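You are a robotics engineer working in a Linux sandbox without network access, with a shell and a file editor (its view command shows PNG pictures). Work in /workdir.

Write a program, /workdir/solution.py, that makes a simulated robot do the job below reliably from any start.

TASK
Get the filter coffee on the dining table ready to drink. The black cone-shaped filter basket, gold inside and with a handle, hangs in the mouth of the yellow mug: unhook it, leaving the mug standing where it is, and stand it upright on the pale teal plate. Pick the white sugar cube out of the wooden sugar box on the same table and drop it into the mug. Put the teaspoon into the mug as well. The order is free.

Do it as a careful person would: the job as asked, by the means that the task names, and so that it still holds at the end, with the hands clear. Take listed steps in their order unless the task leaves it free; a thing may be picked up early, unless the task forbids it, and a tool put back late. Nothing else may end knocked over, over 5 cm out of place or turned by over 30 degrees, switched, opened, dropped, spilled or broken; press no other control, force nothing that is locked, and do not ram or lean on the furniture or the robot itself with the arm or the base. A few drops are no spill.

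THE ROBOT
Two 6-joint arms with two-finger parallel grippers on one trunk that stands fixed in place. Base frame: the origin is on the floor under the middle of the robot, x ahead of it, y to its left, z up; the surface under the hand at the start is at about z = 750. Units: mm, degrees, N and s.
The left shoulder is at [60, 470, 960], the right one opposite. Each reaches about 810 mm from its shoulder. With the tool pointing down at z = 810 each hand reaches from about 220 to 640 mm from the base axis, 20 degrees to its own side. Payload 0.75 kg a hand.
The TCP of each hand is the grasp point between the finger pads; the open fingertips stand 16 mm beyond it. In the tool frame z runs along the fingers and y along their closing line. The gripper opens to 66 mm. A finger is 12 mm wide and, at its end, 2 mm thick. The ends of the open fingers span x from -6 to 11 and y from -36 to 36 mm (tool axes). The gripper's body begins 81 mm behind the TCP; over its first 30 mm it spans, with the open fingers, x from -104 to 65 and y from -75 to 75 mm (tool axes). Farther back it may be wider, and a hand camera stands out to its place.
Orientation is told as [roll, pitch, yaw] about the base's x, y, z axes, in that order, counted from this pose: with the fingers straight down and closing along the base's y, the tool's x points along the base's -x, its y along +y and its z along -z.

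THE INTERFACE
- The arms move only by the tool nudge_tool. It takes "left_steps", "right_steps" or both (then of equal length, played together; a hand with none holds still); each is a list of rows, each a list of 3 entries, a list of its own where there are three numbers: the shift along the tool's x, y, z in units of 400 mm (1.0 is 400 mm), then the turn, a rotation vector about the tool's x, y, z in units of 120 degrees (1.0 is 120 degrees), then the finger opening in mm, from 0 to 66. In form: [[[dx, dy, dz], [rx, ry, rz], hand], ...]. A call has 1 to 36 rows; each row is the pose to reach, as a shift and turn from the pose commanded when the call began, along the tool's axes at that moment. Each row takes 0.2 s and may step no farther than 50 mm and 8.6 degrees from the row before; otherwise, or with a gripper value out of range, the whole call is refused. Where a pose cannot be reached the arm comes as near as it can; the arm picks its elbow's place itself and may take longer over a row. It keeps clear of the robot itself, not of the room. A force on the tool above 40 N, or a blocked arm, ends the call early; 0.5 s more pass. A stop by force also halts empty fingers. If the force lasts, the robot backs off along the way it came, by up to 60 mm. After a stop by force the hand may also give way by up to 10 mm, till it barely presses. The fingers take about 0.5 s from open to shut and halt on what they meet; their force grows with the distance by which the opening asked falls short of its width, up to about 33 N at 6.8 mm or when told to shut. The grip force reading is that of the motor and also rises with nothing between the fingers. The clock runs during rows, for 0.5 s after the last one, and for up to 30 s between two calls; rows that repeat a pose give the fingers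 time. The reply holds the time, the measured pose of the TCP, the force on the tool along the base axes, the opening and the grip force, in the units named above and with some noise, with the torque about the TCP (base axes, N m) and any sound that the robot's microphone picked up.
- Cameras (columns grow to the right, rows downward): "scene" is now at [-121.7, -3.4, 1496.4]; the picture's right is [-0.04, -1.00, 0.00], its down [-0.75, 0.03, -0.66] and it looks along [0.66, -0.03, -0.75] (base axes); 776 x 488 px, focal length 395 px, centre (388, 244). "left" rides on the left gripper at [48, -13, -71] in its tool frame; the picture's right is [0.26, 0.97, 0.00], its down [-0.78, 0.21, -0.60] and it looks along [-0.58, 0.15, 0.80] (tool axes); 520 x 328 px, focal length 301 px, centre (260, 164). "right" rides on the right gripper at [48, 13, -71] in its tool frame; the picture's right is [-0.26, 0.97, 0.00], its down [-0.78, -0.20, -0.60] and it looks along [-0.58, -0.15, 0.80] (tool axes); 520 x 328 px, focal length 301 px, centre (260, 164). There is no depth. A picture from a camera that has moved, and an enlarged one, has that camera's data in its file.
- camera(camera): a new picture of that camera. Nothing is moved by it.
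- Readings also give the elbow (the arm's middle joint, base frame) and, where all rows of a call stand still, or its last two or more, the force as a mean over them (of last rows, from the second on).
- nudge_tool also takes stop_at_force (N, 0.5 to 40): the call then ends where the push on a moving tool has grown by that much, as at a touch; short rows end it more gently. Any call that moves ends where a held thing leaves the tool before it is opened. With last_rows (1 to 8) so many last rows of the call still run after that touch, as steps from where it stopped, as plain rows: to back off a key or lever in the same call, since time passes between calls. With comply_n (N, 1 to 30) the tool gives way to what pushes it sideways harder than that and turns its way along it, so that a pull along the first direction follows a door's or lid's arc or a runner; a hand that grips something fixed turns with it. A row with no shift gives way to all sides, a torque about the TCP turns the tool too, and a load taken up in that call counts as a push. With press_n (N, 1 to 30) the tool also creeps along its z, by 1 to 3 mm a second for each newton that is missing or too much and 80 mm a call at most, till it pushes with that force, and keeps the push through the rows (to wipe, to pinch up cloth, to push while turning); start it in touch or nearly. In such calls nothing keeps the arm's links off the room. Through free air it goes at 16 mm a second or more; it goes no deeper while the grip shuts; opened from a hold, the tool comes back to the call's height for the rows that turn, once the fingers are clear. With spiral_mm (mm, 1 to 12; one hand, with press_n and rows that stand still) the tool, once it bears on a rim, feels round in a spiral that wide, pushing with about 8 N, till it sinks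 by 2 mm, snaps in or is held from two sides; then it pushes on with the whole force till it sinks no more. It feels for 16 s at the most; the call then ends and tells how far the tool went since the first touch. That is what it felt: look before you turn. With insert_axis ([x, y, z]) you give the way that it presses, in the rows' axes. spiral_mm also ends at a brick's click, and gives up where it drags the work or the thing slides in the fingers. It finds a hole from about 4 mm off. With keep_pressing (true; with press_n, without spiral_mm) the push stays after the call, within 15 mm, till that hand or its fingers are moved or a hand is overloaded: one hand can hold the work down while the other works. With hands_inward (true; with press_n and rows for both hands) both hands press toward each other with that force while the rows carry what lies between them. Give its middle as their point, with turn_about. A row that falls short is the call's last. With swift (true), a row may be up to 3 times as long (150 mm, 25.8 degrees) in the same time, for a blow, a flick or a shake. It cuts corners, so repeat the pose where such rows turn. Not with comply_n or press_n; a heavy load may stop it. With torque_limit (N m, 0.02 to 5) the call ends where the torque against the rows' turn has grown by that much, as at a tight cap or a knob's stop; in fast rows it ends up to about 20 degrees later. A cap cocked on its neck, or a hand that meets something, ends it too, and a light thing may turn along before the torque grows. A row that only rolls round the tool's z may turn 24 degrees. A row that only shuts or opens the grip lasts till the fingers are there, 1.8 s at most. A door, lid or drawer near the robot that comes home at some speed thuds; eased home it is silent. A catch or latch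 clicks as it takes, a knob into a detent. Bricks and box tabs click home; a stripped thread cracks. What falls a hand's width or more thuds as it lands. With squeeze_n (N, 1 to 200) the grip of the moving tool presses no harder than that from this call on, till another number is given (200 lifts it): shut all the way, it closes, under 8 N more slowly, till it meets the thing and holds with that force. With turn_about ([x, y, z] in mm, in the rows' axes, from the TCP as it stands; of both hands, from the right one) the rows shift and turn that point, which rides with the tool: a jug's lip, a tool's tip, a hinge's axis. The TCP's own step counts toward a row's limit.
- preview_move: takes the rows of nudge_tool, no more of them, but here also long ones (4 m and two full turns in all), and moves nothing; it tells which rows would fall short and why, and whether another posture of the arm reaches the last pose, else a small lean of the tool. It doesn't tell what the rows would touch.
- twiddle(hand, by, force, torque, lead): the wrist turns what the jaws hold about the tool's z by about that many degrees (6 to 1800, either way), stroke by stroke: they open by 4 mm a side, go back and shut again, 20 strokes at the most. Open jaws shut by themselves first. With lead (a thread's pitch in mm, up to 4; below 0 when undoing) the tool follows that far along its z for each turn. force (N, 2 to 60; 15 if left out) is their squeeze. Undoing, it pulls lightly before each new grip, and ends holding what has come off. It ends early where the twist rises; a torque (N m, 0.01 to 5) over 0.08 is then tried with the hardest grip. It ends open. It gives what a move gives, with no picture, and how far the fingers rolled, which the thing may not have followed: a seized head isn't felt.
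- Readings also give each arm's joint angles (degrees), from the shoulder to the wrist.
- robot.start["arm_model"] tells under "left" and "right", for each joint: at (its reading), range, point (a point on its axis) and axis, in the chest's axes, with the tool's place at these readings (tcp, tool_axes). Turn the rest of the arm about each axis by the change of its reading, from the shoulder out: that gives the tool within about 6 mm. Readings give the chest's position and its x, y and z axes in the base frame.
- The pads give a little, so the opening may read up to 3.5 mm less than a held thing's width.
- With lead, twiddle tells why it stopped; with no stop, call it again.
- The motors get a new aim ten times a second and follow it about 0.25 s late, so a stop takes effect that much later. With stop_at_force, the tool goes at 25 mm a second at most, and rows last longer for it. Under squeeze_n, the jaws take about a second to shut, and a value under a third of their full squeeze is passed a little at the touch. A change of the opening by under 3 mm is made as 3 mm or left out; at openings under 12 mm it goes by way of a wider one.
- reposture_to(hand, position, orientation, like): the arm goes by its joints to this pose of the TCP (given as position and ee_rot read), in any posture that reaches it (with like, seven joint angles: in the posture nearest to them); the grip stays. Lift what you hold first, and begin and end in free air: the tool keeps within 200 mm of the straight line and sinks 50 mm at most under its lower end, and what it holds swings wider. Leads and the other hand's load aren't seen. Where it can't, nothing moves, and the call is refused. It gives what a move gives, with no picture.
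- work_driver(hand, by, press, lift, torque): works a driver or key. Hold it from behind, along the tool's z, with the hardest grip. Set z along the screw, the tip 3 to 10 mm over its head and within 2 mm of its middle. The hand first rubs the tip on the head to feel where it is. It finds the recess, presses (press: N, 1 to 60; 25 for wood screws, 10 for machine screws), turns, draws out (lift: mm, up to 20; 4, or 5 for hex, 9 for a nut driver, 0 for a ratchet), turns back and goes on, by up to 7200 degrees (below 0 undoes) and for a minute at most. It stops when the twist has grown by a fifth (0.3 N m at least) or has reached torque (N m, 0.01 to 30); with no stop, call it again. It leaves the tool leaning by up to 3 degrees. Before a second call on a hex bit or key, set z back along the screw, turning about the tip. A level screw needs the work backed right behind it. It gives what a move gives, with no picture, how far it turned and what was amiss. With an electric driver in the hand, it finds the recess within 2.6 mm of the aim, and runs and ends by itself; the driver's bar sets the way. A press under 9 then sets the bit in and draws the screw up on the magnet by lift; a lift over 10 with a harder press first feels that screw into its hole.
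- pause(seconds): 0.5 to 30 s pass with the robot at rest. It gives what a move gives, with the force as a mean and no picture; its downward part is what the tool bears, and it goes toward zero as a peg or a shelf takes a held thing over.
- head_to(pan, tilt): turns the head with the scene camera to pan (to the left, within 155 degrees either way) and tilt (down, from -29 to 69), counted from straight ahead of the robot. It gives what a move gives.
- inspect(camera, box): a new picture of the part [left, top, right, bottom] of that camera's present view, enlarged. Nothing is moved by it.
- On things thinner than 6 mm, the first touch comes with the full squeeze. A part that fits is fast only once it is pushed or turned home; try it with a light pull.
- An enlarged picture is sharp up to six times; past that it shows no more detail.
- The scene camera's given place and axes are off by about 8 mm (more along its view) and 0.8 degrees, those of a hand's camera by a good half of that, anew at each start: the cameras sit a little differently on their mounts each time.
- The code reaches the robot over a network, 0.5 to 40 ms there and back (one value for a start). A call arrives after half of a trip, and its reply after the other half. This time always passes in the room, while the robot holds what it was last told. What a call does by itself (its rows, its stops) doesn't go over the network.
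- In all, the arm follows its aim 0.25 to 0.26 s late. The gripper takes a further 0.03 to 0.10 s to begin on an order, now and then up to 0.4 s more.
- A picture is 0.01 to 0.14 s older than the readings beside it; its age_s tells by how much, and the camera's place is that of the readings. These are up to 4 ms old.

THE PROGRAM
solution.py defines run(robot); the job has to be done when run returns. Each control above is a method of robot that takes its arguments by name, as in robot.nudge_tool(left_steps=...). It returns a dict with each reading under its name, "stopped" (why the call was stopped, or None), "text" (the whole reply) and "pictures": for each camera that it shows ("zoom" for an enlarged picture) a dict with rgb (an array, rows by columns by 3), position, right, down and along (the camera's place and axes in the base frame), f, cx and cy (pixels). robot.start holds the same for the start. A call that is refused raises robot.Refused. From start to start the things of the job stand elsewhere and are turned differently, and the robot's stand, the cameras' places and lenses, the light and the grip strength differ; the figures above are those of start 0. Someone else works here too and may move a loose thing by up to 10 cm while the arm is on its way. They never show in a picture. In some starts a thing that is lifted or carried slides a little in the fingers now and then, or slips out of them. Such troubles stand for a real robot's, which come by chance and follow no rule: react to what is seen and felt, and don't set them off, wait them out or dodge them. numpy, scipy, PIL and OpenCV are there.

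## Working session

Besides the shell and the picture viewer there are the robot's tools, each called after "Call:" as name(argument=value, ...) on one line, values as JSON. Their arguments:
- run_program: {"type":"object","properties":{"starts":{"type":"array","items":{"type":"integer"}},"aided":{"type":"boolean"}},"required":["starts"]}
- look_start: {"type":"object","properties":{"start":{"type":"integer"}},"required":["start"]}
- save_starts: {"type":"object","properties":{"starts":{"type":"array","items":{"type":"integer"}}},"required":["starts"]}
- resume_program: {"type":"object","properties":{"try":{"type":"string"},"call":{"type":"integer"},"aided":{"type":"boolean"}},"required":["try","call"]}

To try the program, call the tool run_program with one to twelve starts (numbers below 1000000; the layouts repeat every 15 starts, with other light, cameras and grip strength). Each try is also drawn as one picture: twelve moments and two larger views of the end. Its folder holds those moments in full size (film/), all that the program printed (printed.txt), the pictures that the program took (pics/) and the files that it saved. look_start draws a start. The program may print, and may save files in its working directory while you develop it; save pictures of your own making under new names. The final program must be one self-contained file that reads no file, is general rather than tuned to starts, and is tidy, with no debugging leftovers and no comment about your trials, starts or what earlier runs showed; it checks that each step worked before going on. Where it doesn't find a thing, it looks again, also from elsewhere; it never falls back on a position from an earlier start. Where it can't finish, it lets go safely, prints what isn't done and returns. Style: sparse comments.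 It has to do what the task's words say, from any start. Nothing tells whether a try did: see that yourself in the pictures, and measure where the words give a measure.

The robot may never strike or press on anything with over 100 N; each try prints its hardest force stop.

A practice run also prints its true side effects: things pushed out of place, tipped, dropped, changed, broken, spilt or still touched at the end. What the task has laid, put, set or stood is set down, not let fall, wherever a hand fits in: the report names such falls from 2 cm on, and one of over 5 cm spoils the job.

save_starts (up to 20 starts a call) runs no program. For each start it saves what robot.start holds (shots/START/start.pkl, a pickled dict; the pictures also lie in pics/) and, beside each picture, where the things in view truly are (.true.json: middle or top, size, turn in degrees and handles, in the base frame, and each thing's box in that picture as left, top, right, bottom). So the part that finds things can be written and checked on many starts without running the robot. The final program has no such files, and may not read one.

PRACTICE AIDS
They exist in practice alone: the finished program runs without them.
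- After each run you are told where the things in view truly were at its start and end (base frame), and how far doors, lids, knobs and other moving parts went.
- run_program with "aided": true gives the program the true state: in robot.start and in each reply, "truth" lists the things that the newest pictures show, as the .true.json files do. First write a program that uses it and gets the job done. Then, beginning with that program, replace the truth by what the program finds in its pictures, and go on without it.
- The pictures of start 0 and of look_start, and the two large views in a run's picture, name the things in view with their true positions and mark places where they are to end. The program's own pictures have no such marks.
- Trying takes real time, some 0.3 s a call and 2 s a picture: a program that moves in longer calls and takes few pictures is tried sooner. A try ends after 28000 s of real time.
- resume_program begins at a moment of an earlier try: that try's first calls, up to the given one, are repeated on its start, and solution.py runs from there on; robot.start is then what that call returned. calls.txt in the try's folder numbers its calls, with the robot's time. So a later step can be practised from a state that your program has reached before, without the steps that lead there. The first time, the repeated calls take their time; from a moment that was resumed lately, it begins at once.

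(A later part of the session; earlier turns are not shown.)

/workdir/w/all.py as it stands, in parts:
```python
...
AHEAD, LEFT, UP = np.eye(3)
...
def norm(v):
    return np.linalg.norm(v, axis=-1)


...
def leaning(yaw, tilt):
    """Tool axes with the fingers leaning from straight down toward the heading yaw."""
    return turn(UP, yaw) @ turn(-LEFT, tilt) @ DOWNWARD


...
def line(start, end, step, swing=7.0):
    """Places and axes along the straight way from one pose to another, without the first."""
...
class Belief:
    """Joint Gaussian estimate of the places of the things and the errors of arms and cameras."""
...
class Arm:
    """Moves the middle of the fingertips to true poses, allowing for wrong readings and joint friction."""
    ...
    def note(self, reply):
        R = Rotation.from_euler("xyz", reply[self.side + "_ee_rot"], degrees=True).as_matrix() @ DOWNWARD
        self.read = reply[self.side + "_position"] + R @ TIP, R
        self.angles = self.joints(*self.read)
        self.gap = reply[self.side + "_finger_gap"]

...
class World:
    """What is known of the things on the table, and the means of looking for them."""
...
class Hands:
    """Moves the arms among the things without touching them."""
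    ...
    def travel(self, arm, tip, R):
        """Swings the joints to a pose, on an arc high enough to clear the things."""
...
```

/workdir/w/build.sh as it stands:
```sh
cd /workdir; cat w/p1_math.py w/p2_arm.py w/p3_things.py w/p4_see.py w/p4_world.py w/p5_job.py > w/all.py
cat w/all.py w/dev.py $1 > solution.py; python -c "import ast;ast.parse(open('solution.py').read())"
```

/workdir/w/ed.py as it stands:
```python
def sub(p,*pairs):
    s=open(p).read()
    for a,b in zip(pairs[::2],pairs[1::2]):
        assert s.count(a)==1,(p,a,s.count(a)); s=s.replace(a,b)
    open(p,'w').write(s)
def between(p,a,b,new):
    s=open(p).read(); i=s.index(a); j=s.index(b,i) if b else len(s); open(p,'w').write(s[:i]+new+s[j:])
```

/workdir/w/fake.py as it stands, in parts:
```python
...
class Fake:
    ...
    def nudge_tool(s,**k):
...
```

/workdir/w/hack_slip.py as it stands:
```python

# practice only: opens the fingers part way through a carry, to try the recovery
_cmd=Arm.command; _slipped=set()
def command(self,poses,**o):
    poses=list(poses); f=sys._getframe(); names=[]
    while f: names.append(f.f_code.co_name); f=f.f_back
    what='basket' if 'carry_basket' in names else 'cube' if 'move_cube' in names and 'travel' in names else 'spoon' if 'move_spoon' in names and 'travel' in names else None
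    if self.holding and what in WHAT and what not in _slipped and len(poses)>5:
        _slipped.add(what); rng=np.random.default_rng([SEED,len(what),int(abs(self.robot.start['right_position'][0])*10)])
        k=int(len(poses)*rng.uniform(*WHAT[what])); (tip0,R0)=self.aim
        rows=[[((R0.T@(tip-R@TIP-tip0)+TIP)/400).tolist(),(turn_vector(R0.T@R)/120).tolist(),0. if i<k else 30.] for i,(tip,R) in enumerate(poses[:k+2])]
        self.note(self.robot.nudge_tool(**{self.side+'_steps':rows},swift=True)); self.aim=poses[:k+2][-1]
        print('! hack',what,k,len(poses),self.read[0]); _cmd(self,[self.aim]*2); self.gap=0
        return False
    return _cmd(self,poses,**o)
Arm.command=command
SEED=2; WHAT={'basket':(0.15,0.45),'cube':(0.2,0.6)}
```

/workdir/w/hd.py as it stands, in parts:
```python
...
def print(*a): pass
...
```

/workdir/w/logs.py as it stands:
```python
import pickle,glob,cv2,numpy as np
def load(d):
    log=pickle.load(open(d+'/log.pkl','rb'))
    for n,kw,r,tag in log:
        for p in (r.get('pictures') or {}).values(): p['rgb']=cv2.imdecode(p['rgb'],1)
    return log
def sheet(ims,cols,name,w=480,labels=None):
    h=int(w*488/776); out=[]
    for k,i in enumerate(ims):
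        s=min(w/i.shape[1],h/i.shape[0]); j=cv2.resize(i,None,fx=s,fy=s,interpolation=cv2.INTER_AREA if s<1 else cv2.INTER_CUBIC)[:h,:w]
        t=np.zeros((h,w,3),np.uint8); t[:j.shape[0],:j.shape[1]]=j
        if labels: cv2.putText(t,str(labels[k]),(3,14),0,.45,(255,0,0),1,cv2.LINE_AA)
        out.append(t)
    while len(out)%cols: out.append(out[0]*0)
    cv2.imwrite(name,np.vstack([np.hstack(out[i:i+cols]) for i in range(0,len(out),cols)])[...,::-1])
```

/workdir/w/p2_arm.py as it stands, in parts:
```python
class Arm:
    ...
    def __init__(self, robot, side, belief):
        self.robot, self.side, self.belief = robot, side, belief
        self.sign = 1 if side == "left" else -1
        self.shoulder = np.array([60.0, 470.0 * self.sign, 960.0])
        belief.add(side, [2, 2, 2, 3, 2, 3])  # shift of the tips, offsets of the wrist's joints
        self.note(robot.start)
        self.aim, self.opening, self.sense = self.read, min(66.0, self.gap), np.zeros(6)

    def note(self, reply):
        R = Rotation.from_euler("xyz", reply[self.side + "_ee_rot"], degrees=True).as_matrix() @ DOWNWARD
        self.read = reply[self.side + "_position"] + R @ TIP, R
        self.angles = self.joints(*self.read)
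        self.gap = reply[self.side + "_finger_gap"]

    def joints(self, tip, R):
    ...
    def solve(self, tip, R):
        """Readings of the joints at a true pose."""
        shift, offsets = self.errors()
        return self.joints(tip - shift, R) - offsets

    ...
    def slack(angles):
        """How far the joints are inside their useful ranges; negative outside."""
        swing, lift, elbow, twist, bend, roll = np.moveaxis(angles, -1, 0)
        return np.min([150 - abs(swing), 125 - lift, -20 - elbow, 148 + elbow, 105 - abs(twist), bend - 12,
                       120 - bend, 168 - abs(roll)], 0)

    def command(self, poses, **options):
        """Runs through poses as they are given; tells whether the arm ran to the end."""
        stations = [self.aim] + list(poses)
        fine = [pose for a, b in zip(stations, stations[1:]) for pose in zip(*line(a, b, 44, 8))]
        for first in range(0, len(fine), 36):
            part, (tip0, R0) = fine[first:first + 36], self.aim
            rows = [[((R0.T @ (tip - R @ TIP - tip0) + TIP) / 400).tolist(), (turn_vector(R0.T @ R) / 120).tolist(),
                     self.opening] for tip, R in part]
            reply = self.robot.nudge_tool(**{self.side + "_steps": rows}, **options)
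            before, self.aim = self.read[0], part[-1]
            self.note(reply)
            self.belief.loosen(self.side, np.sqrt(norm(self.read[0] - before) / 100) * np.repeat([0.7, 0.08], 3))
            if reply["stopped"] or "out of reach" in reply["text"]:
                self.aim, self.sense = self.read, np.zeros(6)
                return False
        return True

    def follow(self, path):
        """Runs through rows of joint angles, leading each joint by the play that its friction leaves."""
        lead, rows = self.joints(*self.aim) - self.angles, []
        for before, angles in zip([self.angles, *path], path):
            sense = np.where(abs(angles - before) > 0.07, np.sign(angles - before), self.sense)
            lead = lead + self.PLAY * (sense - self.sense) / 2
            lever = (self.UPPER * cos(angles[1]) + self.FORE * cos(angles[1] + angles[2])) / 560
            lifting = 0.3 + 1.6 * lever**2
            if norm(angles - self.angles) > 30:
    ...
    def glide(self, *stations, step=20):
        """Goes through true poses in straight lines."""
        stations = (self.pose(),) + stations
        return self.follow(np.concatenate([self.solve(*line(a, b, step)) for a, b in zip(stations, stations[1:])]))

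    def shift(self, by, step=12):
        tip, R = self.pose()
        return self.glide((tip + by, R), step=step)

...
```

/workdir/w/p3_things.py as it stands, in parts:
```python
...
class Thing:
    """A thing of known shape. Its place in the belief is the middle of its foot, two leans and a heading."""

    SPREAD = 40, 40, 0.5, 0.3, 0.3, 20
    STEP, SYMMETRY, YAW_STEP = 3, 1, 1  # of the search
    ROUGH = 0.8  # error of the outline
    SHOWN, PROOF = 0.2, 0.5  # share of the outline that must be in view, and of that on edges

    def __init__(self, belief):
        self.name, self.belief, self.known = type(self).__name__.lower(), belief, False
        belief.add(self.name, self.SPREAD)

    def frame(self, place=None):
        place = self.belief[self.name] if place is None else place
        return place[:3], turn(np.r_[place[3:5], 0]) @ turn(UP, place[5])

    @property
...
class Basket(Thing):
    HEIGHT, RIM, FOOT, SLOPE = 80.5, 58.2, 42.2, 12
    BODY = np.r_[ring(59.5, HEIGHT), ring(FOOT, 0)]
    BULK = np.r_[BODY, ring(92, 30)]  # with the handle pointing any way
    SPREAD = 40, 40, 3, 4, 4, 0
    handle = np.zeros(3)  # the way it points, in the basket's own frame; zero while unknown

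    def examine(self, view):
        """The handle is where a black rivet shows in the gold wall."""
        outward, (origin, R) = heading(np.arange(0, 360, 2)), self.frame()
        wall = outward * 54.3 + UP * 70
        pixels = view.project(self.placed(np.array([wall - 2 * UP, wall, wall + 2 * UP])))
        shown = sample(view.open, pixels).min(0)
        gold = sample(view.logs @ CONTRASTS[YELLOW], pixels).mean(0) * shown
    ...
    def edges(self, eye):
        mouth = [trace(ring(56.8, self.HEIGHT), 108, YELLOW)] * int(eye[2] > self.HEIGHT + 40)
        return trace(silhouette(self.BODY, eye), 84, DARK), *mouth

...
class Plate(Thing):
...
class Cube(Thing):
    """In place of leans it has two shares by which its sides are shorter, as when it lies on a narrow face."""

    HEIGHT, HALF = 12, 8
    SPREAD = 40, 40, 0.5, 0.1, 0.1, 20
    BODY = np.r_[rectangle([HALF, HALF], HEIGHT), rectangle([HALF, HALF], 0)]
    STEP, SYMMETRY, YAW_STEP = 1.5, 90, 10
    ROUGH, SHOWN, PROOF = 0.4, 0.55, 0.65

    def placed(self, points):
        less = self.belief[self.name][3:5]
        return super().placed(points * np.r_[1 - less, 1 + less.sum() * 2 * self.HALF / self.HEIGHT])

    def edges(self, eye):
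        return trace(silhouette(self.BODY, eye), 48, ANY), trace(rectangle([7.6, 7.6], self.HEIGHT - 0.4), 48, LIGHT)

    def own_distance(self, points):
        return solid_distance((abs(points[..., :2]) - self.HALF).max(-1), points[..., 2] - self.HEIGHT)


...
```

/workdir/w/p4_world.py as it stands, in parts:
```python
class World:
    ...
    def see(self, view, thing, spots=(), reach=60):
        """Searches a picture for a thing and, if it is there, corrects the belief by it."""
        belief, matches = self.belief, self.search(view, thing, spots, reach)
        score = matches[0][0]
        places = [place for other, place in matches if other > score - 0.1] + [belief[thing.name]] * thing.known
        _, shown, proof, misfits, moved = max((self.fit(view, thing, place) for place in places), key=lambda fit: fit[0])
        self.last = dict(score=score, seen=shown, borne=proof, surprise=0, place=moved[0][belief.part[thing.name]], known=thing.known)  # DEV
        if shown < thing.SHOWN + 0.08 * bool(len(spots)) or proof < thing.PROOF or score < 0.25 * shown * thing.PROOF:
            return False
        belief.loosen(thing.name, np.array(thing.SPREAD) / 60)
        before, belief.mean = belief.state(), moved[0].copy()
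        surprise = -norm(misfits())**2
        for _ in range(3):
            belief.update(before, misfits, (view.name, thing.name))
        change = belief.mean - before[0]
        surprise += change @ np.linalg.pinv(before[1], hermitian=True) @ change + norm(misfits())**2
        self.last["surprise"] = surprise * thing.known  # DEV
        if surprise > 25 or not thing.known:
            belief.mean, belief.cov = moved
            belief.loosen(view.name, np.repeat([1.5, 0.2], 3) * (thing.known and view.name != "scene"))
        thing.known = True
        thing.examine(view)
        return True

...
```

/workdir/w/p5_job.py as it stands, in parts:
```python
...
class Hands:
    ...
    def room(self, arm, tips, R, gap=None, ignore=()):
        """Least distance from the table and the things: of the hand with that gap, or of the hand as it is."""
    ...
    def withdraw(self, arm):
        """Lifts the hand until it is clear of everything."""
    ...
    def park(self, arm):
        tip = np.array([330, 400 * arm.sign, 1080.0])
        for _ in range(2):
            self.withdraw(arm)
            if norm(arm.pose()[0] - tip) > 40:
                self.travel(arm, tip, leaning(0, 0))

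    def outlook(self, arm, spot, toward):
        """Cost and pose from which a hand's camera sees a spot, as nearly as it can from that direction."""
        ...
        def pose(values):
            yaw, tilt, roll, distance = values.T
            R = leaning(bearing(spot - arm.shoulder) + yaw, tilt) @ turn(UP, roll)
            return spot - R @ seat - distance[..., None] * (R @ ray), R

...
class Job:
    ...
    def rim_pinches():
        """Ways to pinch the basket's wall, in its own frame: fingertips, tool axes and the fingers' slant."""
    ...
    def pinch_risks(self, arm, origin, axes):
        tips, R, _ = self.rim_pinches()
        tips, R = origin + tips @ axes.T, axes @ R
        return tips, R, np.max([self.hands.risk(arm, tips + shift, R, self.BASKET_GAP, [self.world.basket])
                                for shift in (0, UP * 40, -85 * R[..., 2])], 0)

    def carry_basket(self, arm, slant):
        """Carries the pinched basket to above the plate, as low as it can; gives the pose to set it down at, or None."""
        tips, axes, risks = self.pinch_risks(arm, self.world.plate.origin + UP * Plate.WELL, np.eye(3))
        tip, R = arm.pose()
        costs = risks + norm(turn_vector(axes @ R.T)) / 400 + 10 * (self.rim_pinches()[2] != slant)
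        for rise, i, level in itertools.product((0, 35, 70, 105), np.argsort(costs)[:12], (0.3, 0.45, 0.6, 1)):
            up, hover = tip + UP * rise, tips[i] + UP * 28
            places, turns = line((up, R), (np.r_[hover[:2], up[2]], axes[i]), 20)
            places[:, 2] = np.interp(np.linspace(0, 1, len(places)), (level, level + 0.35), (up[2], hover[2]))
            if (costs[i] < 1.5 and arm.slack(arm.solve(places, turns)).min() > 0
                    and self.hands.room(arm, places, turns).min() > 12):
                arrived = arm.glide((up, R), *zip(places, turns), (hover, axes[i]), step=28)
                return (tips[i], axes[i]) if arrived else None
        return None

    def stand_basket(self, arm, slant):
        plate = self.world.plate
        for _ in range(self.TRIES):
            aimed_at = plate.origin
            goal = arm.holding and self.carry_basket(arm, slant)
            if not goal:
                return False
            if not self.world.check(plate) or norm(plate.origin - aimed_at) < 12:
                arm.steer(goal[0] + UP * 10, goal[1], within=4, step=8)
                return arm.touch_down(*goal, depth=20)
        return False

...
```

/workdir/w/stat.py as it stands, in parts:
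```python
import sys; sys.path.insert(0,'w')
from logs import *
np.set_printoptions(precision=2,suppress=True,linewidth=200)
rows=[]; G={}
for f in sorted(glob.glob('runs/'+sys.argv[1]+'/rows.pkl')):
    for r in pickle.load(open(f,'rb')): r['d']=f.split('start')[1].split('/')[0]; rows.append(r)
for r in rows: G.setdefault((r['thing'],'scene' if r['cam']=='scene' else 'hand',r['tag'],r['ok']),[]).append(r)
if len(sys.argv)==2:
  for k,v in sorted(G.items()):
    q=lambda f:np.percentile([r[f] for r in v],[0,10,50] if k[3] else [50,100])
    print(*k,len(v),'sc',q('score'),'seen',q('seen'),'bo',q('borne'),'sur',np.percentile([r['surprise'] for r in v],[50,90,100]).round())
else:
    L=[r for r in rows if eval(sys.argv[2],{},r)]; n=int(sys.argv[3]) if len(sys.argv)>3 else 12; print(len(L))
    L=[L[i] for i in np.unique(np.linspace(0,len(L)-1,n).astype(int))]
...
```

```bash
cd /workdir && python w/stat.py '01[1-4]_*' | grep -i "basket\|cube"; python w/stat.py '01[1-4]_start12' 'thing=="basket" and cam=="left" and tag=="near" and score<.25 and place[2]>830' 9
```

```text
basket hand near False 16 sc [-0.03  0.04] seen [0.44 0.64] bo [0.18 0.56] sur [0. 0. 0.]
basket hand near True 299 sc [0.05 0.14 0.26] seen [0.26 0.33 0.54] bo [0.52 0.78 0.92] sur [ 1.  4. 67.]
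basket hand wide False 42 sc [0.03 0.09] seen [0.25 0.7 ] bo [0.2  0.69] sur [0. 0. 0.]
basket hand wide True 8 sc [0.05 0.06 0.17] seen [0.36 0.37 0.52] bo [0.52 0.53 0.73] sur [  1. 349. 464.]
basket scene wide False 21 sc [0.15 0.23] seen [1. 1.] bo [0.4  0.51] sur [0. 0. 0.]
basket scene wide True 155 sc [0.13 0.45 0.61] seen [0.98 1.   1.  ] bo [0.5  0.82 0.99] sur [  0.   1. 891.]
cube hand near False 7 sc [0.03 0.19] seen [0.83 1.  ] bo [0.4 0.7] sur [0. 0. 0.]
cube hand near True 160 sc [0.09 0.41 0.53] seen [0.26 1.   1.  ] bo [0.63 0.87 0.92] sur [   1.    3. 1745.]
cube hand wide False 98 sc [0.06 0.36] seen [0.5 1. ] bo [0.41 1.06] sur [0. 0. 0.]
cube hand wide True 12 sc [0.1  0.11 0.24] seen [0.31 0.31 0.81] bo [0.6 0.6 0.7] sur [   0.   69. 9524.]
cube scene wide False 81 sc [0.08 0.24] seen [0.62 1.  ] bo [0.44 0.98] sur [0. 0. 0.]
cube scene wide True 73 sc [0.12 0.36 0.53] seen [0.29 1.   1.  ] bo [0.68 0.82 0.89] sur [   0.    0. 4697.]
30
```

View /workdir/w/a.png

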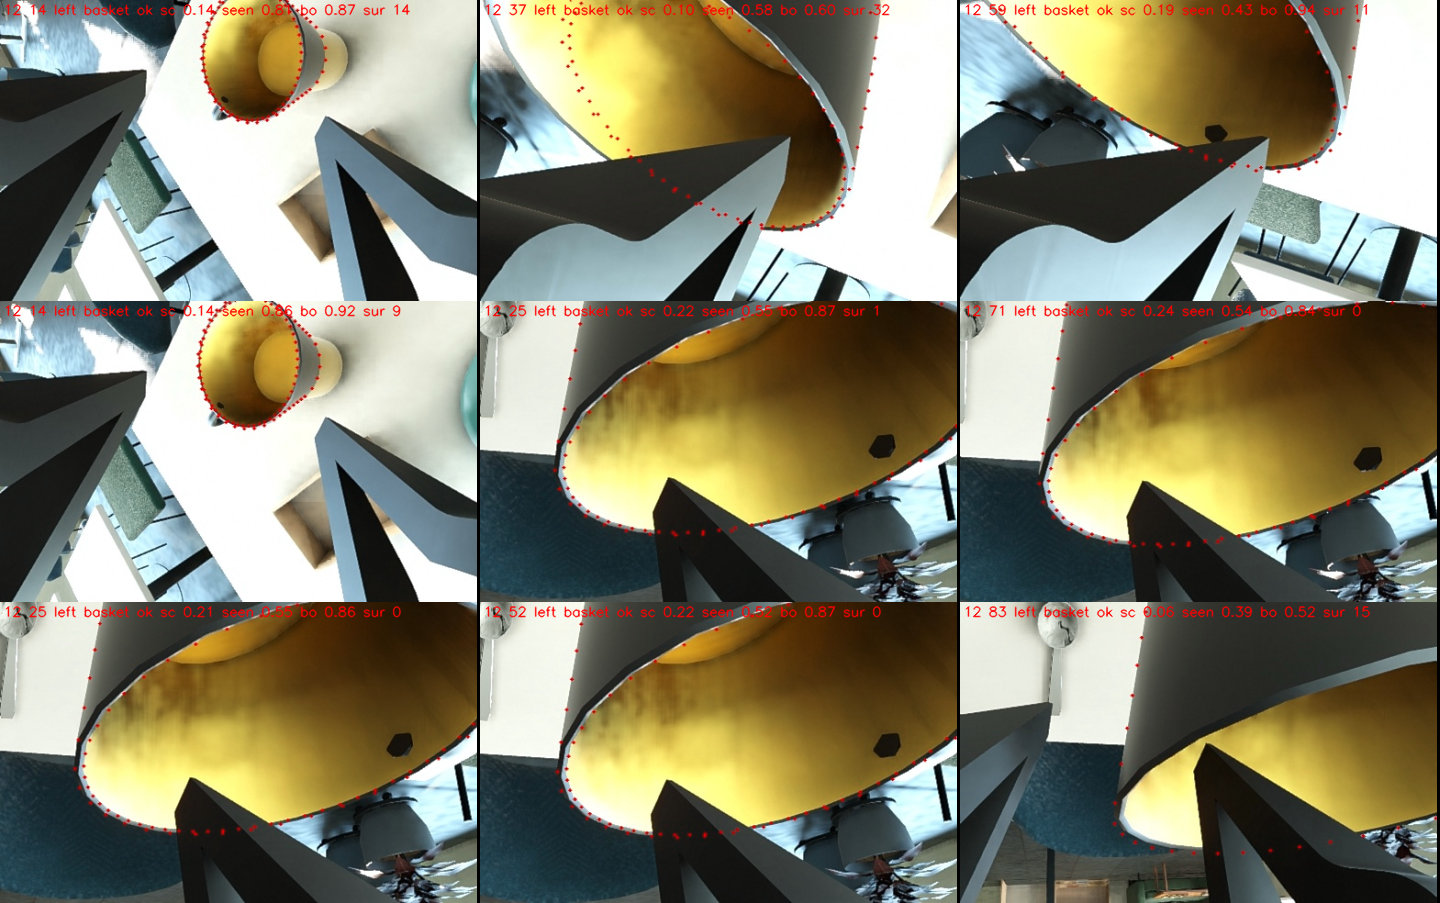

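```bash
cd /workdir && python - <<'E'
import sys; sys.path.insert(0,'w')
from logs import *
np.set_printoptions(precision=1,suppress=True,linewidth=200)
log=load('runs/014_start5')
m=log[0][2]['arm_model']['left']; print([j['range'] for j in (m['joints'] if 'joints' in m else m)])
exec(open('w/all.py').read())
class Rb: start=log[0][2]
a=Arm(Rb,'left',Belief())
for i in range(56,68):
    r=log[i][2]
    if 'left_position' in r: a.note(r); print(i,r['left_joint angles'],a.angles)
print(log[64][2]['text'][-600:])
E
cat > w/e3.py <<'E'

def run(robot):
    from numpy import array
    def show(t,r): builtins.print(t,r['left_position'],r['left_ee_rot'],r['left_joint angles'],r['stopped'],[x for x in r['text'].split('\n') if 'reach' in x or 'command' in x])
    w=World(robot); h=Hands(w); a=w.arms[0]; h.travel(a,array([560,400,1080.]),leaning(0,20)); h.travel(a,array([560,400,1080.]),leaning(0,0))
    show('start',robot.pause(seconds=.5))
    row=lambda x,ry=0:[[x/400,0,0],[0,ry/120,0],66]
    show('out',robot.nudge_tool(left_steps=[row(-20*k) for k in range(1,11)]))
    show('hold',robot.nudge_tool(left_steps=[row(0)]*2))
    show('back',robot.nudge_tool(left_steps=[row(20*k) for k in range(1,11)]))
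    show('turn out',robot.nudge_tool(left_steps=[row(0,8*k) for k in range(1,12)]))
    show('hold',robot.nudge_tool(left_steps=[row(0)]*2))
    show('back',robot.nudge_tool(left_steps=[row(0,-8*k) for k in range(1,12)]))
    show('repost',robot.reposture_to(hand='left',position=[330,400,1090],orientation=[0,0,0]))
    show('hold',robot.nudge_tool(left_steps=[row(0)]*2))
    show('repost',robot.reposture_to(hand='left',position=[330,400,1090],orientation=[0,0,0]))
E
sh w/build.sh w/e3.py
```

```text
Traceback (most recent call last):
  File "<stdin>", line 5, in <module>
TypeError: string indices must be integers, not 'str'
```

Call:
run_program(starts=[5], aided=true)

```text
start 5: the program ran to its end; ended at 19 s after 12 calls; force stops 0; side effects: none; picture: runs/015_start5/film.png
truly, at the start (base frame, mm): filter basket middle [524.0, -30.0, 882.0], turned 0.0 degrees; teal plate middle [365.0, 266.0, 758.0], turned -75.0 degrees; sugar cube middle [590.0, 140.0, 762.0], turned 0.0 degrees; yellow mug middle [525.0, -30.0, 796.0], turned 0.0 degrees; teaspoon middle [440.0, -180.0, 753.0], turned 90.0 degrees; wooden sugar box middle [605.0, 140.0, 777.0], turned 0.0 degrees
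truly, at the end (base frame, mm): filter basket middle [524.0, -30.0, 882.0], turned 0.0 degrees; teal plate middle [365.0, 266.0, 758.0], turned -75.0 degrees; sugar cube middle [590.0, 140.0, 762.0], turned 0.0 degrees; yellow mug middle [525.0, -30.0, 796.0], turned 0.0 degrees; teaspoon middle [440.0, -180.0, 753.0], turned 90.0 degrees
start [559.5, 401.2, 1094.7] [-0.8, 0.0, 0.0] [7.5, 42.1, 0.0, 17.6, 0.9, 120.3, 7.9] None []
out [559.7, 401.2, 1094.9] [-0.8, 0.0, 0.0] [7.5, 42.1, 0.0, 17.4, 0.9, 120.4, 7.9] None ['left hand out of reach, approached as far as the arm can: row 1 (row 1: the arm is stretched; short by 20.0 mm and 0.0 degrees)']
hold [559.7, 401.3, 1094.9] [-0.8, 0.0, 0.0] [7.5, 42.2, 0.0, 17.4, 0.9, 120.4, 7.9] None []
back [362.8, 400.9, 1087.2] [-0.6, 1.0, 0.0] [12.3, -8.5, 0.0, 94.4, 0.8, 95.0, 12.3] None []
turn out [358.6, 401.3, 1091.8] [-0.9, 33.0, -0.5] [9.3, 10.5, 0.0, 76.6, 6.9, 125.3, 11.3] None ['left hand out of reach, approached as far as the arm can: row 5 (row 5: joint 5 at its end (1 is at the shoulder); short by 1.0 mm and 7.0 degrees)']
hold [358.7, 401.3, 1091.9] [-0.9, 33.0, -0.5] [9.3, 10.5, 0.0, 76.5, 7.0, 125.4, 11.3] None []
back [360.7, 402.1, 1089.4] [-1.0, -53.9, 1.1] [25.9, -39.4, 0.0, 133.7, -33.3, 39.7, 43.4] None []
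repost [328.4, 400.4, 1086.9] [0.3, 0.5, 0.1] [14.7, -15.0, 0.0, 100.9, -0.2, 94.6, 14.7] None []
hold [328.4, 400.2, 1087.1] [0.3, 0.6, 0.1] [14.7, -14.9, 0.0, 100.8, -0.1, 94.8, 14.7] None []
repost [328.5, 400.2, 1087.2] [0.3, 0.6, 0.1] [14.7, -14.9, 0.0, 100.8, -0.1, 94.8, 14.7] None []
```

```bash
cd /workdir && python - <<'E'
import sys; sys.path.insert(0,'w')
from logs import *
np.set_printoptions(precision=1,suppress=True,linewidth=200)
log=load('runs/014_start5')
m=log[0][2]['arm_model']['left']; print({k:v for k,v in m.items() if k=='range'} or list(m))
exec(open('w/all.py').read())
class Rb: start=log[0][2]
a=Arm(Rb,'left',Belief())
for i in range(56,68):
    r=log[i][2]
    if 'left_position' in r: a.note(r); print(i,r['left_joint angles'],a.angles,r['left_finger_gap'])
print(log[64][1])
E
```

```text
{'range': [[-175.0, 175.0], [-104.0, 70.0], [0.0, 0.0], [2.0, 178.0], [-175.0, 175.0], [-105.0, 126.0], [-175.0, 175.0]]}
56 [18.7, 33.7, 0.0, 105.6, 87.8, 61.8, 136.3] [ -18.7   45.1  -94.4  -87.7   61.8 -136.4] 2.1
57 [18.8, 34.2, 0.0, 105.6, 88.9, 61.8, 135.3] [ -18.7   44.6  -94.4  -88.8   61.8 -135.4] 2.1
58 [18.8, 34.3, 0.0, 105.8, 88.7, 61.6, 135.4] [ -18.7   44.5  -94.6  -88.7   61.7 -135.4] 2.1
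59 [18.9, 34.3, 0.0, 105.8, 88.7, 61.4, 135.1] [ -18.9   44.5  -94.6  -88.6   61.4 -135.1] 2.1
60 [18.8, 34.6, 0.0, 105.7, 88.6, 61.7, 134.6] [ -18.8   44.2  -94.5  -88.6   61.7 -134.6] 2.1
61 [18.8, 34.8, 0.0, 105.6, 88.5, 61.8, 134.4] [ -18.8   44.   -94.3  -88.5   61.9 -134.6] 2.1
62 [18.8, 34.9, 0.0, 105.5, 88.7, 61.9, 134.3] [ -18.7   43.9  -94.4  -88.7   61.9 -134.3] 2.1
63 [18.8, 34.9, 0.0, 105.6, 88.5, 61.8, 134.4] [ -18.7   43.9  -94.4  -88.5   61.9 -134.5] 2.1
64 [18.8, 34.9, 0.0, 105.6, 88.4, 61.8, 134.0] [ -18.7   43.8  -94.2  -88.3   61.9 -134.1] 43.9
65 [18.7, 34.9, 0.0, 105.5, 88.4, 61.8, 134.0] [ -18.7   43.8  -94.2  -88.3   61.9 -134.1] 43.9
66 [10.1, 30.9, 0.0, 109.4, 82.0, 67.6, 133.5] [ -10.    47.8  -98.2  -81.9   67.7 -133.6] 43.9
67 [13.3, -15.0, 0.0, 101.1, 2.0, 94.6, 12.6] [-13.2  93.8 -89.8  -2.   94.6 -12.7] 43.9
{'left_steps': [[[-2.220446049250313e-18, 1.3702290280278303e-16, -8.881784197001253e-18], [0.0, 0.0, 0.0], 44.0], [[-2.220446049250313e-18, 1.3702290280278303e-16, -8.881784197001253e-18], [0.0, 0.0, 0.0], 44.0]]}
```

```bash
cd /workdir && python - <<'E'
import sys; sys.path.insert(0,'w')
from ed import *
sub('w/p3_things.py','int(eye[2] > self.HEIGHT + 40)','int(eye[2] > self.HEIGHT)',
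'''of that on edges
''','''of that on edges
    STRICTER = 0.08, 0  # by how much both are higher when it is sought afresh
''',
'''    SPREAD = 40, 40, 3, 4, 4, 0
''','''    SPREAD, STRICTER = (40, 40, 3, 4, 4, 0), (0.4, 0.12)
''',
'''    ROUGH, SHOWN, PROOF = 0.4, 0.55, 0.65
''','''    ROUGH, SHOWN, PROOF, STRICTER = 0.4, 0.55, 0.6, (0.08, 0.05)
''')
sub('w/p4_world.py','''        if shown < thing.SHOWN + 0.08 * bool(len(spots)) or proof < thing.PROOF or score < 0.25 * shown * thing.PROOF:
''','''        least_shown, least_proof = np.multiply(thing.STRICTER, len(spots) > 0) + (thing.SHOWN, thing.PROOF)
        if shown < least_shown or proof < least_proof or score < 0.25 * shown * thing.PROOF:
''')
sub('w/p2_arm.py','''        self.aim, self.opening, self.sense = self.read, min(66.0, self.gap), np.zeros(6)
''','''        self.aim, self.sense, self.adrift = self.read, np.zeros(6), False
        self.opening = min(66.0, self.gap)
''',
'''        self.gap = reply[self.side + "_finger_gap"]
''','''        self.gap, self.reply = reply[self.side + "_finger_gap"], reply
''',
'''            if reply["stopped"] or "out of reach" in reply["text"]:
                self.aim, self.sense = self.read, np.zeros(6)
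                return False
        return True
''','''            if reply["stopped"] or "out of reach" in reply["text"]:
                self.aim, self.sense, self.adrift = self.read, np.zeros(6), True
                return False
        return True

    def realign(self):
        """After a move that ended early, makes sure that the commanded pose is the present one."""
        if self.adrift:
            place, angles, like = (self.reply[self.side + key] for key in ("_position", "_ee_rot", "_joint angles"))
            self.aim, self.sense, self.adrift = self.read, np.zeros(6), False
            with contextlib.suppress(self.robot.Refused):
                self.note(self.robot.reposture_to(hand=self.side, position=place, orientation=angles, like=like))
''')
sub('w/p5_job.py','''                self.travel(arm, tip, leaning(0, 0))
''','''                self.travel(arm, tip, leaning(0, 0))
        arm.realign()
''')
between('w/p5_job.py','    def carry_basket','    def stand_basket','''    def carry_basket(self, arm, slant):
        """Carries the pinched basket to just above the plate; gives the pose to set it down at, or None."""
        hands, (tip, R) = self.hands, arm.pose()
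        tips, axes, risks = self.pinch_risks(arm, self.world.plate.origin + UP * Plate.WELL, np.eye(3))
        costs = risks + norm(arm.solve(tips, axes) - arm.angles) / 400 + 10 * (self.rim_pinches()[2] != slant)
        goals = [(tips[i], axes[i]) for i in np.argsort(costs)[:12] if costs[i] < 1.5]
        for (goal, upright), level in itertools.product(goals, (0.3, 0.45, 0.6, 1)):
            hover = goal + UP * 28
            way, turns = line((tip, R), (np.r_[hover[:2], tip[2]], upright), 20)
            way[:, 2] = np.interp(np.linspace(0, 1, len(way)), (level, level + 0.35), (tip[2], hover[2]))
            if arm.slack(arm.solve(way, turns)).min() > 0 and hands.room(arm, way, turns).min() > 12:
                return arm.glide(*zip(way, turns), (hover, upright), step=28) and (goal, upright)
        for goal, upright in goals[:1]:  # no low, straight way, as when it lies on its side
            hands.withdraw(arm)
            return hands.travel(arm, goal + UP * 70, upright) and arm.shift(-40 * UP) and (goal, upright)
        return None

''')
sub('w/hack_slip.py',"SEED=2; WHAT={'basket':(0.15,0.45),'cube':(0.2,0.6)}","SEED=2; WHAT={'basket':(0.15,0.45),'cube':(0.2,0.6)}")
E
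sh w/build.sh w/hack_slip.py
```

```text
(no output)
```

Call:
run_program(starts=[3,5,12,6,8,9,10,11,13,14], aided=true)

```text
start 3: the program ran to its end; ended at 227 s after 156 calls; force stops 0; side effects: none; picture: runs/016_start3/film.png
truly, at the start (base frame, mm): filter basket middle [524.0, 20.0, 882.0], turned 0.0 degrees; teal plate middle [340.0, 212.0, 758.0], turned 174.0 degrees; sugar cube middle [590.0, 190.0, 762.0], turned 0.0 degrees; yellow mug middle [525.0, 20.0, 796.0], turned 0.0 degrees; teaspoon middle [440.0, -130.0, 753.0], turned 90.0 degrees; wooden sugar box middle [605.0, 190.0, 777.0], turned 0.0 degrees
truly, at the end (base frame, mm): filter basket middle [331.0, 216.0, 796.0], turned -176.0 degrees; teal plate middle [338.0, 213.0, 758.0], turned 173.0 degrees; sugar cube middle [508.0, 32.0, 762.0], turned 41.0 degrees; yellow mug middle [525.0, 20.0, 796.0], turned 0.0 degrees; teaspoon middle [504.0, 23.0, 809.0], turned -27.0 degrees
! hack basket 4 16 [390.  120.3 927.2]
  #91 !! None ['heard: thud']
! hack cube 4 12 [555.6  95.9 928.9]
! mouth [np.int64(1466), np.int64(942), np.int64(264)]
Done.
cpu 27

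start 5: the program ran to its end; ended at 238 s after 165 calls; force stops 0; side effects: none; picture: runs/016_start5/film.png
truly, at the start (base frame, mm): filter basket middle [524.0, -30.0, 882.0], turned 0.0 degrees; teal plate middle [365.0, 266.0, 758.0], turned -75.0 degrees; sugar cube middle [590.0, 140.0, 762.0], turned 0.0 degrees; yellow mug middle [525.0, -30.0, 796.0], turned 0.0 degrees; teaspoon middle [440.0, -180.0, 753.0], turned 90.0 degrees; wooden sugar box middle [605.0, 140.0, 777.0], turned 0.0 degrees
truly, at the end (base frame, mm): filter basket middle [370.0, 250.0, 796.0], turned -76.0 degrees; teal plate middle [364.0, 268.0, 758.0], turned -75.0 degrees; sugar cube middle [530.0, -35.0, 764.0], turned 2.0 degrees; yellow mug middle [525.0, -30.0, 796.0], turned 0.0 degrees; teaspoon middle [517.0, -28.0, 808.0], turned -175.0 degrees
! hack basket 4 19 [449.4 123.3 927.2]
  #99 !! None ['heard: thud']
! hack cube 2 13 [548.3  92.4 903. ]
! mouth [np.int64(2686), np.int64(2241), np.int64(1579)]
Done.
cpu 31

start 12: the program ran to its end; ended at 302 s after 200 calls; force stops 0; side effects: none; picture: runs/016_start12/film.png
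truly, at the start (base frame, mm): filter basket middle [524.0, -30.0, 882.0], turned 0.0 degrees; teal plate middle [348.0, 175.0, 758.0], turned 68.0 degrees; sugar cube middle [590.0, 140.0, 762.0], turned 0.0 degrees; yellow mug middle [525.0, -30.0, 796.0], turned 0.0 degrees; teaspoon middle [440.0, -180.0, 753.0], turned 90.0 degrees
truly, at the end (base frame, mm): filter basket middle [337.0, 162.0, 796.0], turned -129.0 degrees; teal plate middle [346.0, 177.0, 758.0], turned 68.0 degrees; sugar cube middle [532.0, -28.0, 762.0], turned 25.0 degrees; yellow mug middle [525.0, -30.0, 796.0], turned 0.0 degrees; teaspoon middle [518.0, -32.0, 809.0], turned -161.0 degrees
! hack basket 3 17 [400.8  41.2 917.6]
  #89 !! None ['heard: thud']
! hack cube 6 12 [524.8   1.4 917.5]
! mouth [np.int64(2662), np.int64(2099), np.int64(1572)]
Done.
cpu 41

start 6: the program ran to its end; ended at 200 s after 153 calls; force stops 0; side effects: none; picture: runs/016_start6/film.png
truly, at the start (base frame, mm): filter basket middle [474.0, -80.0, 882.0], turned 0.0 degrees; teal plate middle [313.0, 134.0, 758.0], turned -30.0 degrees; sugar cube middle [540.0, 90.0, 762.0], turned 0.0 degrees; yellow mug middle [475.0, -80.0, 796.0], turned 0.0 degrees; teaspoon middle [390.0, -230.0, 753.0], turned 90.0 degrees; wooden sugar box middle [555.0, 90.0, 777.0], turned 0.0 degrees
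truly, at the end (base frame, mm): filter basket middle [319.0, 146.0, 796.0], turned 56.0 degrees; teal plate middle [313.0, 134.0, 758.0], turned -30.0 degrees; sugar cube middle [472.0, -63.0, 762.0], turned -4.0 degrees; yellow mug middle [475.0, -80.0, 796.0], turned 0.0 degrees; teaspoon middle [457.0, -74.0, 808.0], turned -72.0 degrees
  #33 !! None ['heard: thud']
! hack basket 5 17 [338.1  51.3 923.7]
  #94 !! None ['heard: thud']
! hack cube 4 13 [516.   15.4 929.4]
! mouth [np.int64(1553), np.int64(725), np.int64(354)]
Done.
cpu 27

start 8: the program ran to its end; ended at 193 s after 147 calls; force stops 0; side effects: none; picture: runs/016_start8/film.png
truly, at the start (base frame, mm): filter basket middle [524.0, -30.0, 882.0], turned 0.0 degrees; teal plate middle [371.0, 238.0, 758.0], turned 137.0 degrees; sugar cube middle [590.0, 140.0, 762.0], turned 0.0 degrees; yellow mug middle [525.0, -30.0, 796.0], turned 0.0 degrees; teaspoon middle [440.0, -180.0, 753.0], turned 90.0 degrees
truly, at the end (base frame, mm): filter basket middle [385.0, 259.0, 796.0], turned 69.0 degrees; teal plate middle [371.0, 238.0, 758.0], turned 137.0 degrees; yellow mug middle [525.0, -30.0, 796.0], turned 0.0 degrees; teaspoon middle [518.0, -30.0, 809.0], turned -167.0 degrees
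! hack basket 6 18 [426.4 148.3 927.8]
  #90 !! None ['heard: thud']
! hack cube 4 13 [571.4  57.9 912.9]
! mouth [np.int64(3018), np.int64(2488), np.int64(1801)]
Done.
cpu 27

start 9: the program ran to its end; ended at 204 s after 147 calls; force stops 0; side effects: none; picture: runs/016_start9/film.png
truly, at the start (base frame, mm): filter basket middle [524.0, -30.0, 882.0], turned 0.0 degrees; teal plate middle [383.0, 165.0, 758.0], turned -77.0 degrees; sugar cube middle [590.0, 140.0, 762.0], turned 0.0 degrees; yellow mug middle [525.0, -30.0, 796.0], turned 0.0 degrees; teaspoon middle [440.0, -180.0, 753.0], turned 90.0 degrees; wooden sugar box middle [605.0, 140.0, 777.0], turned 0.0 degrees
truly, at the end (base frame, mm): filter basket middle [399.0, 165.0, 796.0], turned 6.0 degrees; teal plate middle [383.0, 165.0, 758.0], turned -77.0 degrees; sugar cube middle [486.0, -28.0, 766.0], turned -57.0 degrees; yellow mug middle [526.0, -30.0, 796.0], turned 0.0 degrees; teaspoon middle [526.0, -27.0, 813.0], turned -176.0 degrees
! hack basket 3 16 [416.2  80.9 935.2]
  #89 !! None ['heard: thud']
! hack cube 4 12 [550.1  45.4 933.6]
! mouth [np.int64(3034), np.int64(2364), np.int64(1617)]
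Done.
cpu 33

start 10: the program ran to its end; ended at 217 s after 151 calls; force stops 0; side effects: none; picture: runs/016_start10/film.png
truly, at the start (base frame, mm): filter basket middle [574.0, -30.0, 882.0], turned 0.0 degrees; teal plate middle [418.0, 157.0, 758.0], turned -87.0 degrees; sugar cube middle [640.0, 140.0, 762.0], turned 0.0 degrees; yellow mug middle [575.0, -30.0, 796.0], turned 0.0 degrees; teaspoon middle [490.0, -180.0, 753.0], turned 90.0 degrees
truly, at the end (base frame, mm): filter basket middle [436.0, 155.0, 796.0], turned -33.0 degrees; teal plate middle [415.0, 161.0, 758.0], turned -86.0 degrees; sugar cube middle [582.0, -20.0, 764.0], turned 109.0 degrees; yellow mug middle [576.0, -31.0, 796.0], turned 0.0 degrees; teaspoon middle [556.0, -25.0, 808.0], turned -41.0 degrees
  #30 !! None ['heard: thud']
! hack basket 6 16 [426.3  80.  920.9]
  #80 !! None ['heard: thud']
! hack cube 6 14 [575.7  20.6 919.6]
! mouth [np.int64(1781), np.int64(894), np.int64(159)]
Done.
cpu 28

start 11: the program ran to its end; ended at 380 s after 213 calls; force stops 0; side effects: none; picture: runs/016_start11/film.png
truly, at the start (base frame, mm): filter basket middle [574.0, 20.0, 882.0], turned 0.0 degrees; teal plate middle [426.0, 305.0, 758.0], turned -89.0 degrees; sugar cube middle [640.0, 190.0, 762.0], turned 0.0 degrees; yellow mug middle [575.0, 20.0, 796.0], turned 0.0 degrees; teaspoon middle [490.0, -130.0, 753.0], turned 90.0 degrees
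truly, at the end (base frame, mm): filter basket middle [442.0, 302.0, 796.0], turned -4.0 degrees; teal plate middle [426.0, 305.0, 758.0], turned -89.0 degrees; sugar cube middle [612.0, 139.0, 813.0], turned -91.0 degrees; yellow mug middle [575.0, 20.0, 796.0], turned 0.0 degrees; teaspoon middle [544.0, 24.0, 816.0], turned -17.0 degrees
! hack basket 5 18 [491.8 179.6 930.6]
  #83 !! None ['heard: thud']
! hack cube 4 12 [593.6  88.5 931.6]
! mouth [np.int64(945), np.int64(628), np.int64(308)]
Not done: sugar cube into the mug
cpu 41

start 13: the program ran to its end; ended at 280 s after 196 calls; force stops 0; side effects: none; picture: runs/016_start13/film.png
truly, at the start (base frame, mm): filter basket middle [474.0, -30.0, 882.0], turned 0.0 degrees; teal plate middle [318.0, 245.0, 758.0], turned 82.0 degrees; sugar cube middle [540.0, 140.0, 762.0], turned 0.0 degrees; yellow mug middle [475.0, -30.0, 796.0], turned 0.0 degrees; teaspoon middle [390.0, -180.0, 753.0], turned 90.0 degrees; wooden sugar box middle [555.0, 140.0, 777.0], turned 0.0 degrees
truly, at the end (base frame, mm): filter basket middle [315.0, 258.0, 796.0], turned 96.0 degrees; teal plate middle [318.0, 245.0, 758.0], turned 82.0 degrees; sugar cube middle [451.0, -45.0, 764.0], turned -166.0 degrees; yellow mug middle [478.0, -33.0, 796.0], turned -1.0 degrees; teaspoon middle [464.0, -25.0, 809.0], turned -73.0 degrees
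! hack basket 6 18 [361.6 146.6 927.6]
  #85 !! None ['heard: thud']
! hack cube 5 12 [496.4  26.  928.9]
! mouth [np.int64(1580), np.int64(963), np.int64(523)]
Done.
cpu 39

start 14: the program ran to its end; ended at 227 s after 152 calls; force stops 0; side effects: none; picture: runs/016_start14/film.png
truly, at the start (base frame, mm): filter basket middle [524.0, 20.0, 882.0], turned 0.0 degrees; teal plate middle [341.0, 232.0, 758.0], turned -94.0 degrees; sugar cube middle [590.0, 190.0, 762.0], turned 0.0 degrees; yellow mug middle [525.0, 20.0, 796.0], turned 0.0 degrees; teaspoon middle [440.0, -130.0, 753.0], turned 90.0 degrees; wooden sugar box middle [605.0, 190.0, 777.0], turned 0.0 degrees
truly, at the end (base frame, mm): filter basket middle [335.0, 222.0, 796.0], turned -120.0 degrees; teal plate middle [341.0, 232.0, 758.0], turned -94.0 degrees; sugar cube middle [490.0, 12.0, 764.0], turned -121.0 degrees; yellow mug middle [525.0, 20.0, 796.0], turned 0.0 degrees; teaspoon middle [493.0, 33.0, 818.0], turned -6.0 degrees
! hack basket 3 16 [427.2 148.6 933. ]
  #86 !! None ['heard: thud']
! hack cube 4 12 [557.8 106.6 926.9]
! mouth [np.int64(531), np.int64(245), np.int64(134)]
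Done.
cpu 34
```

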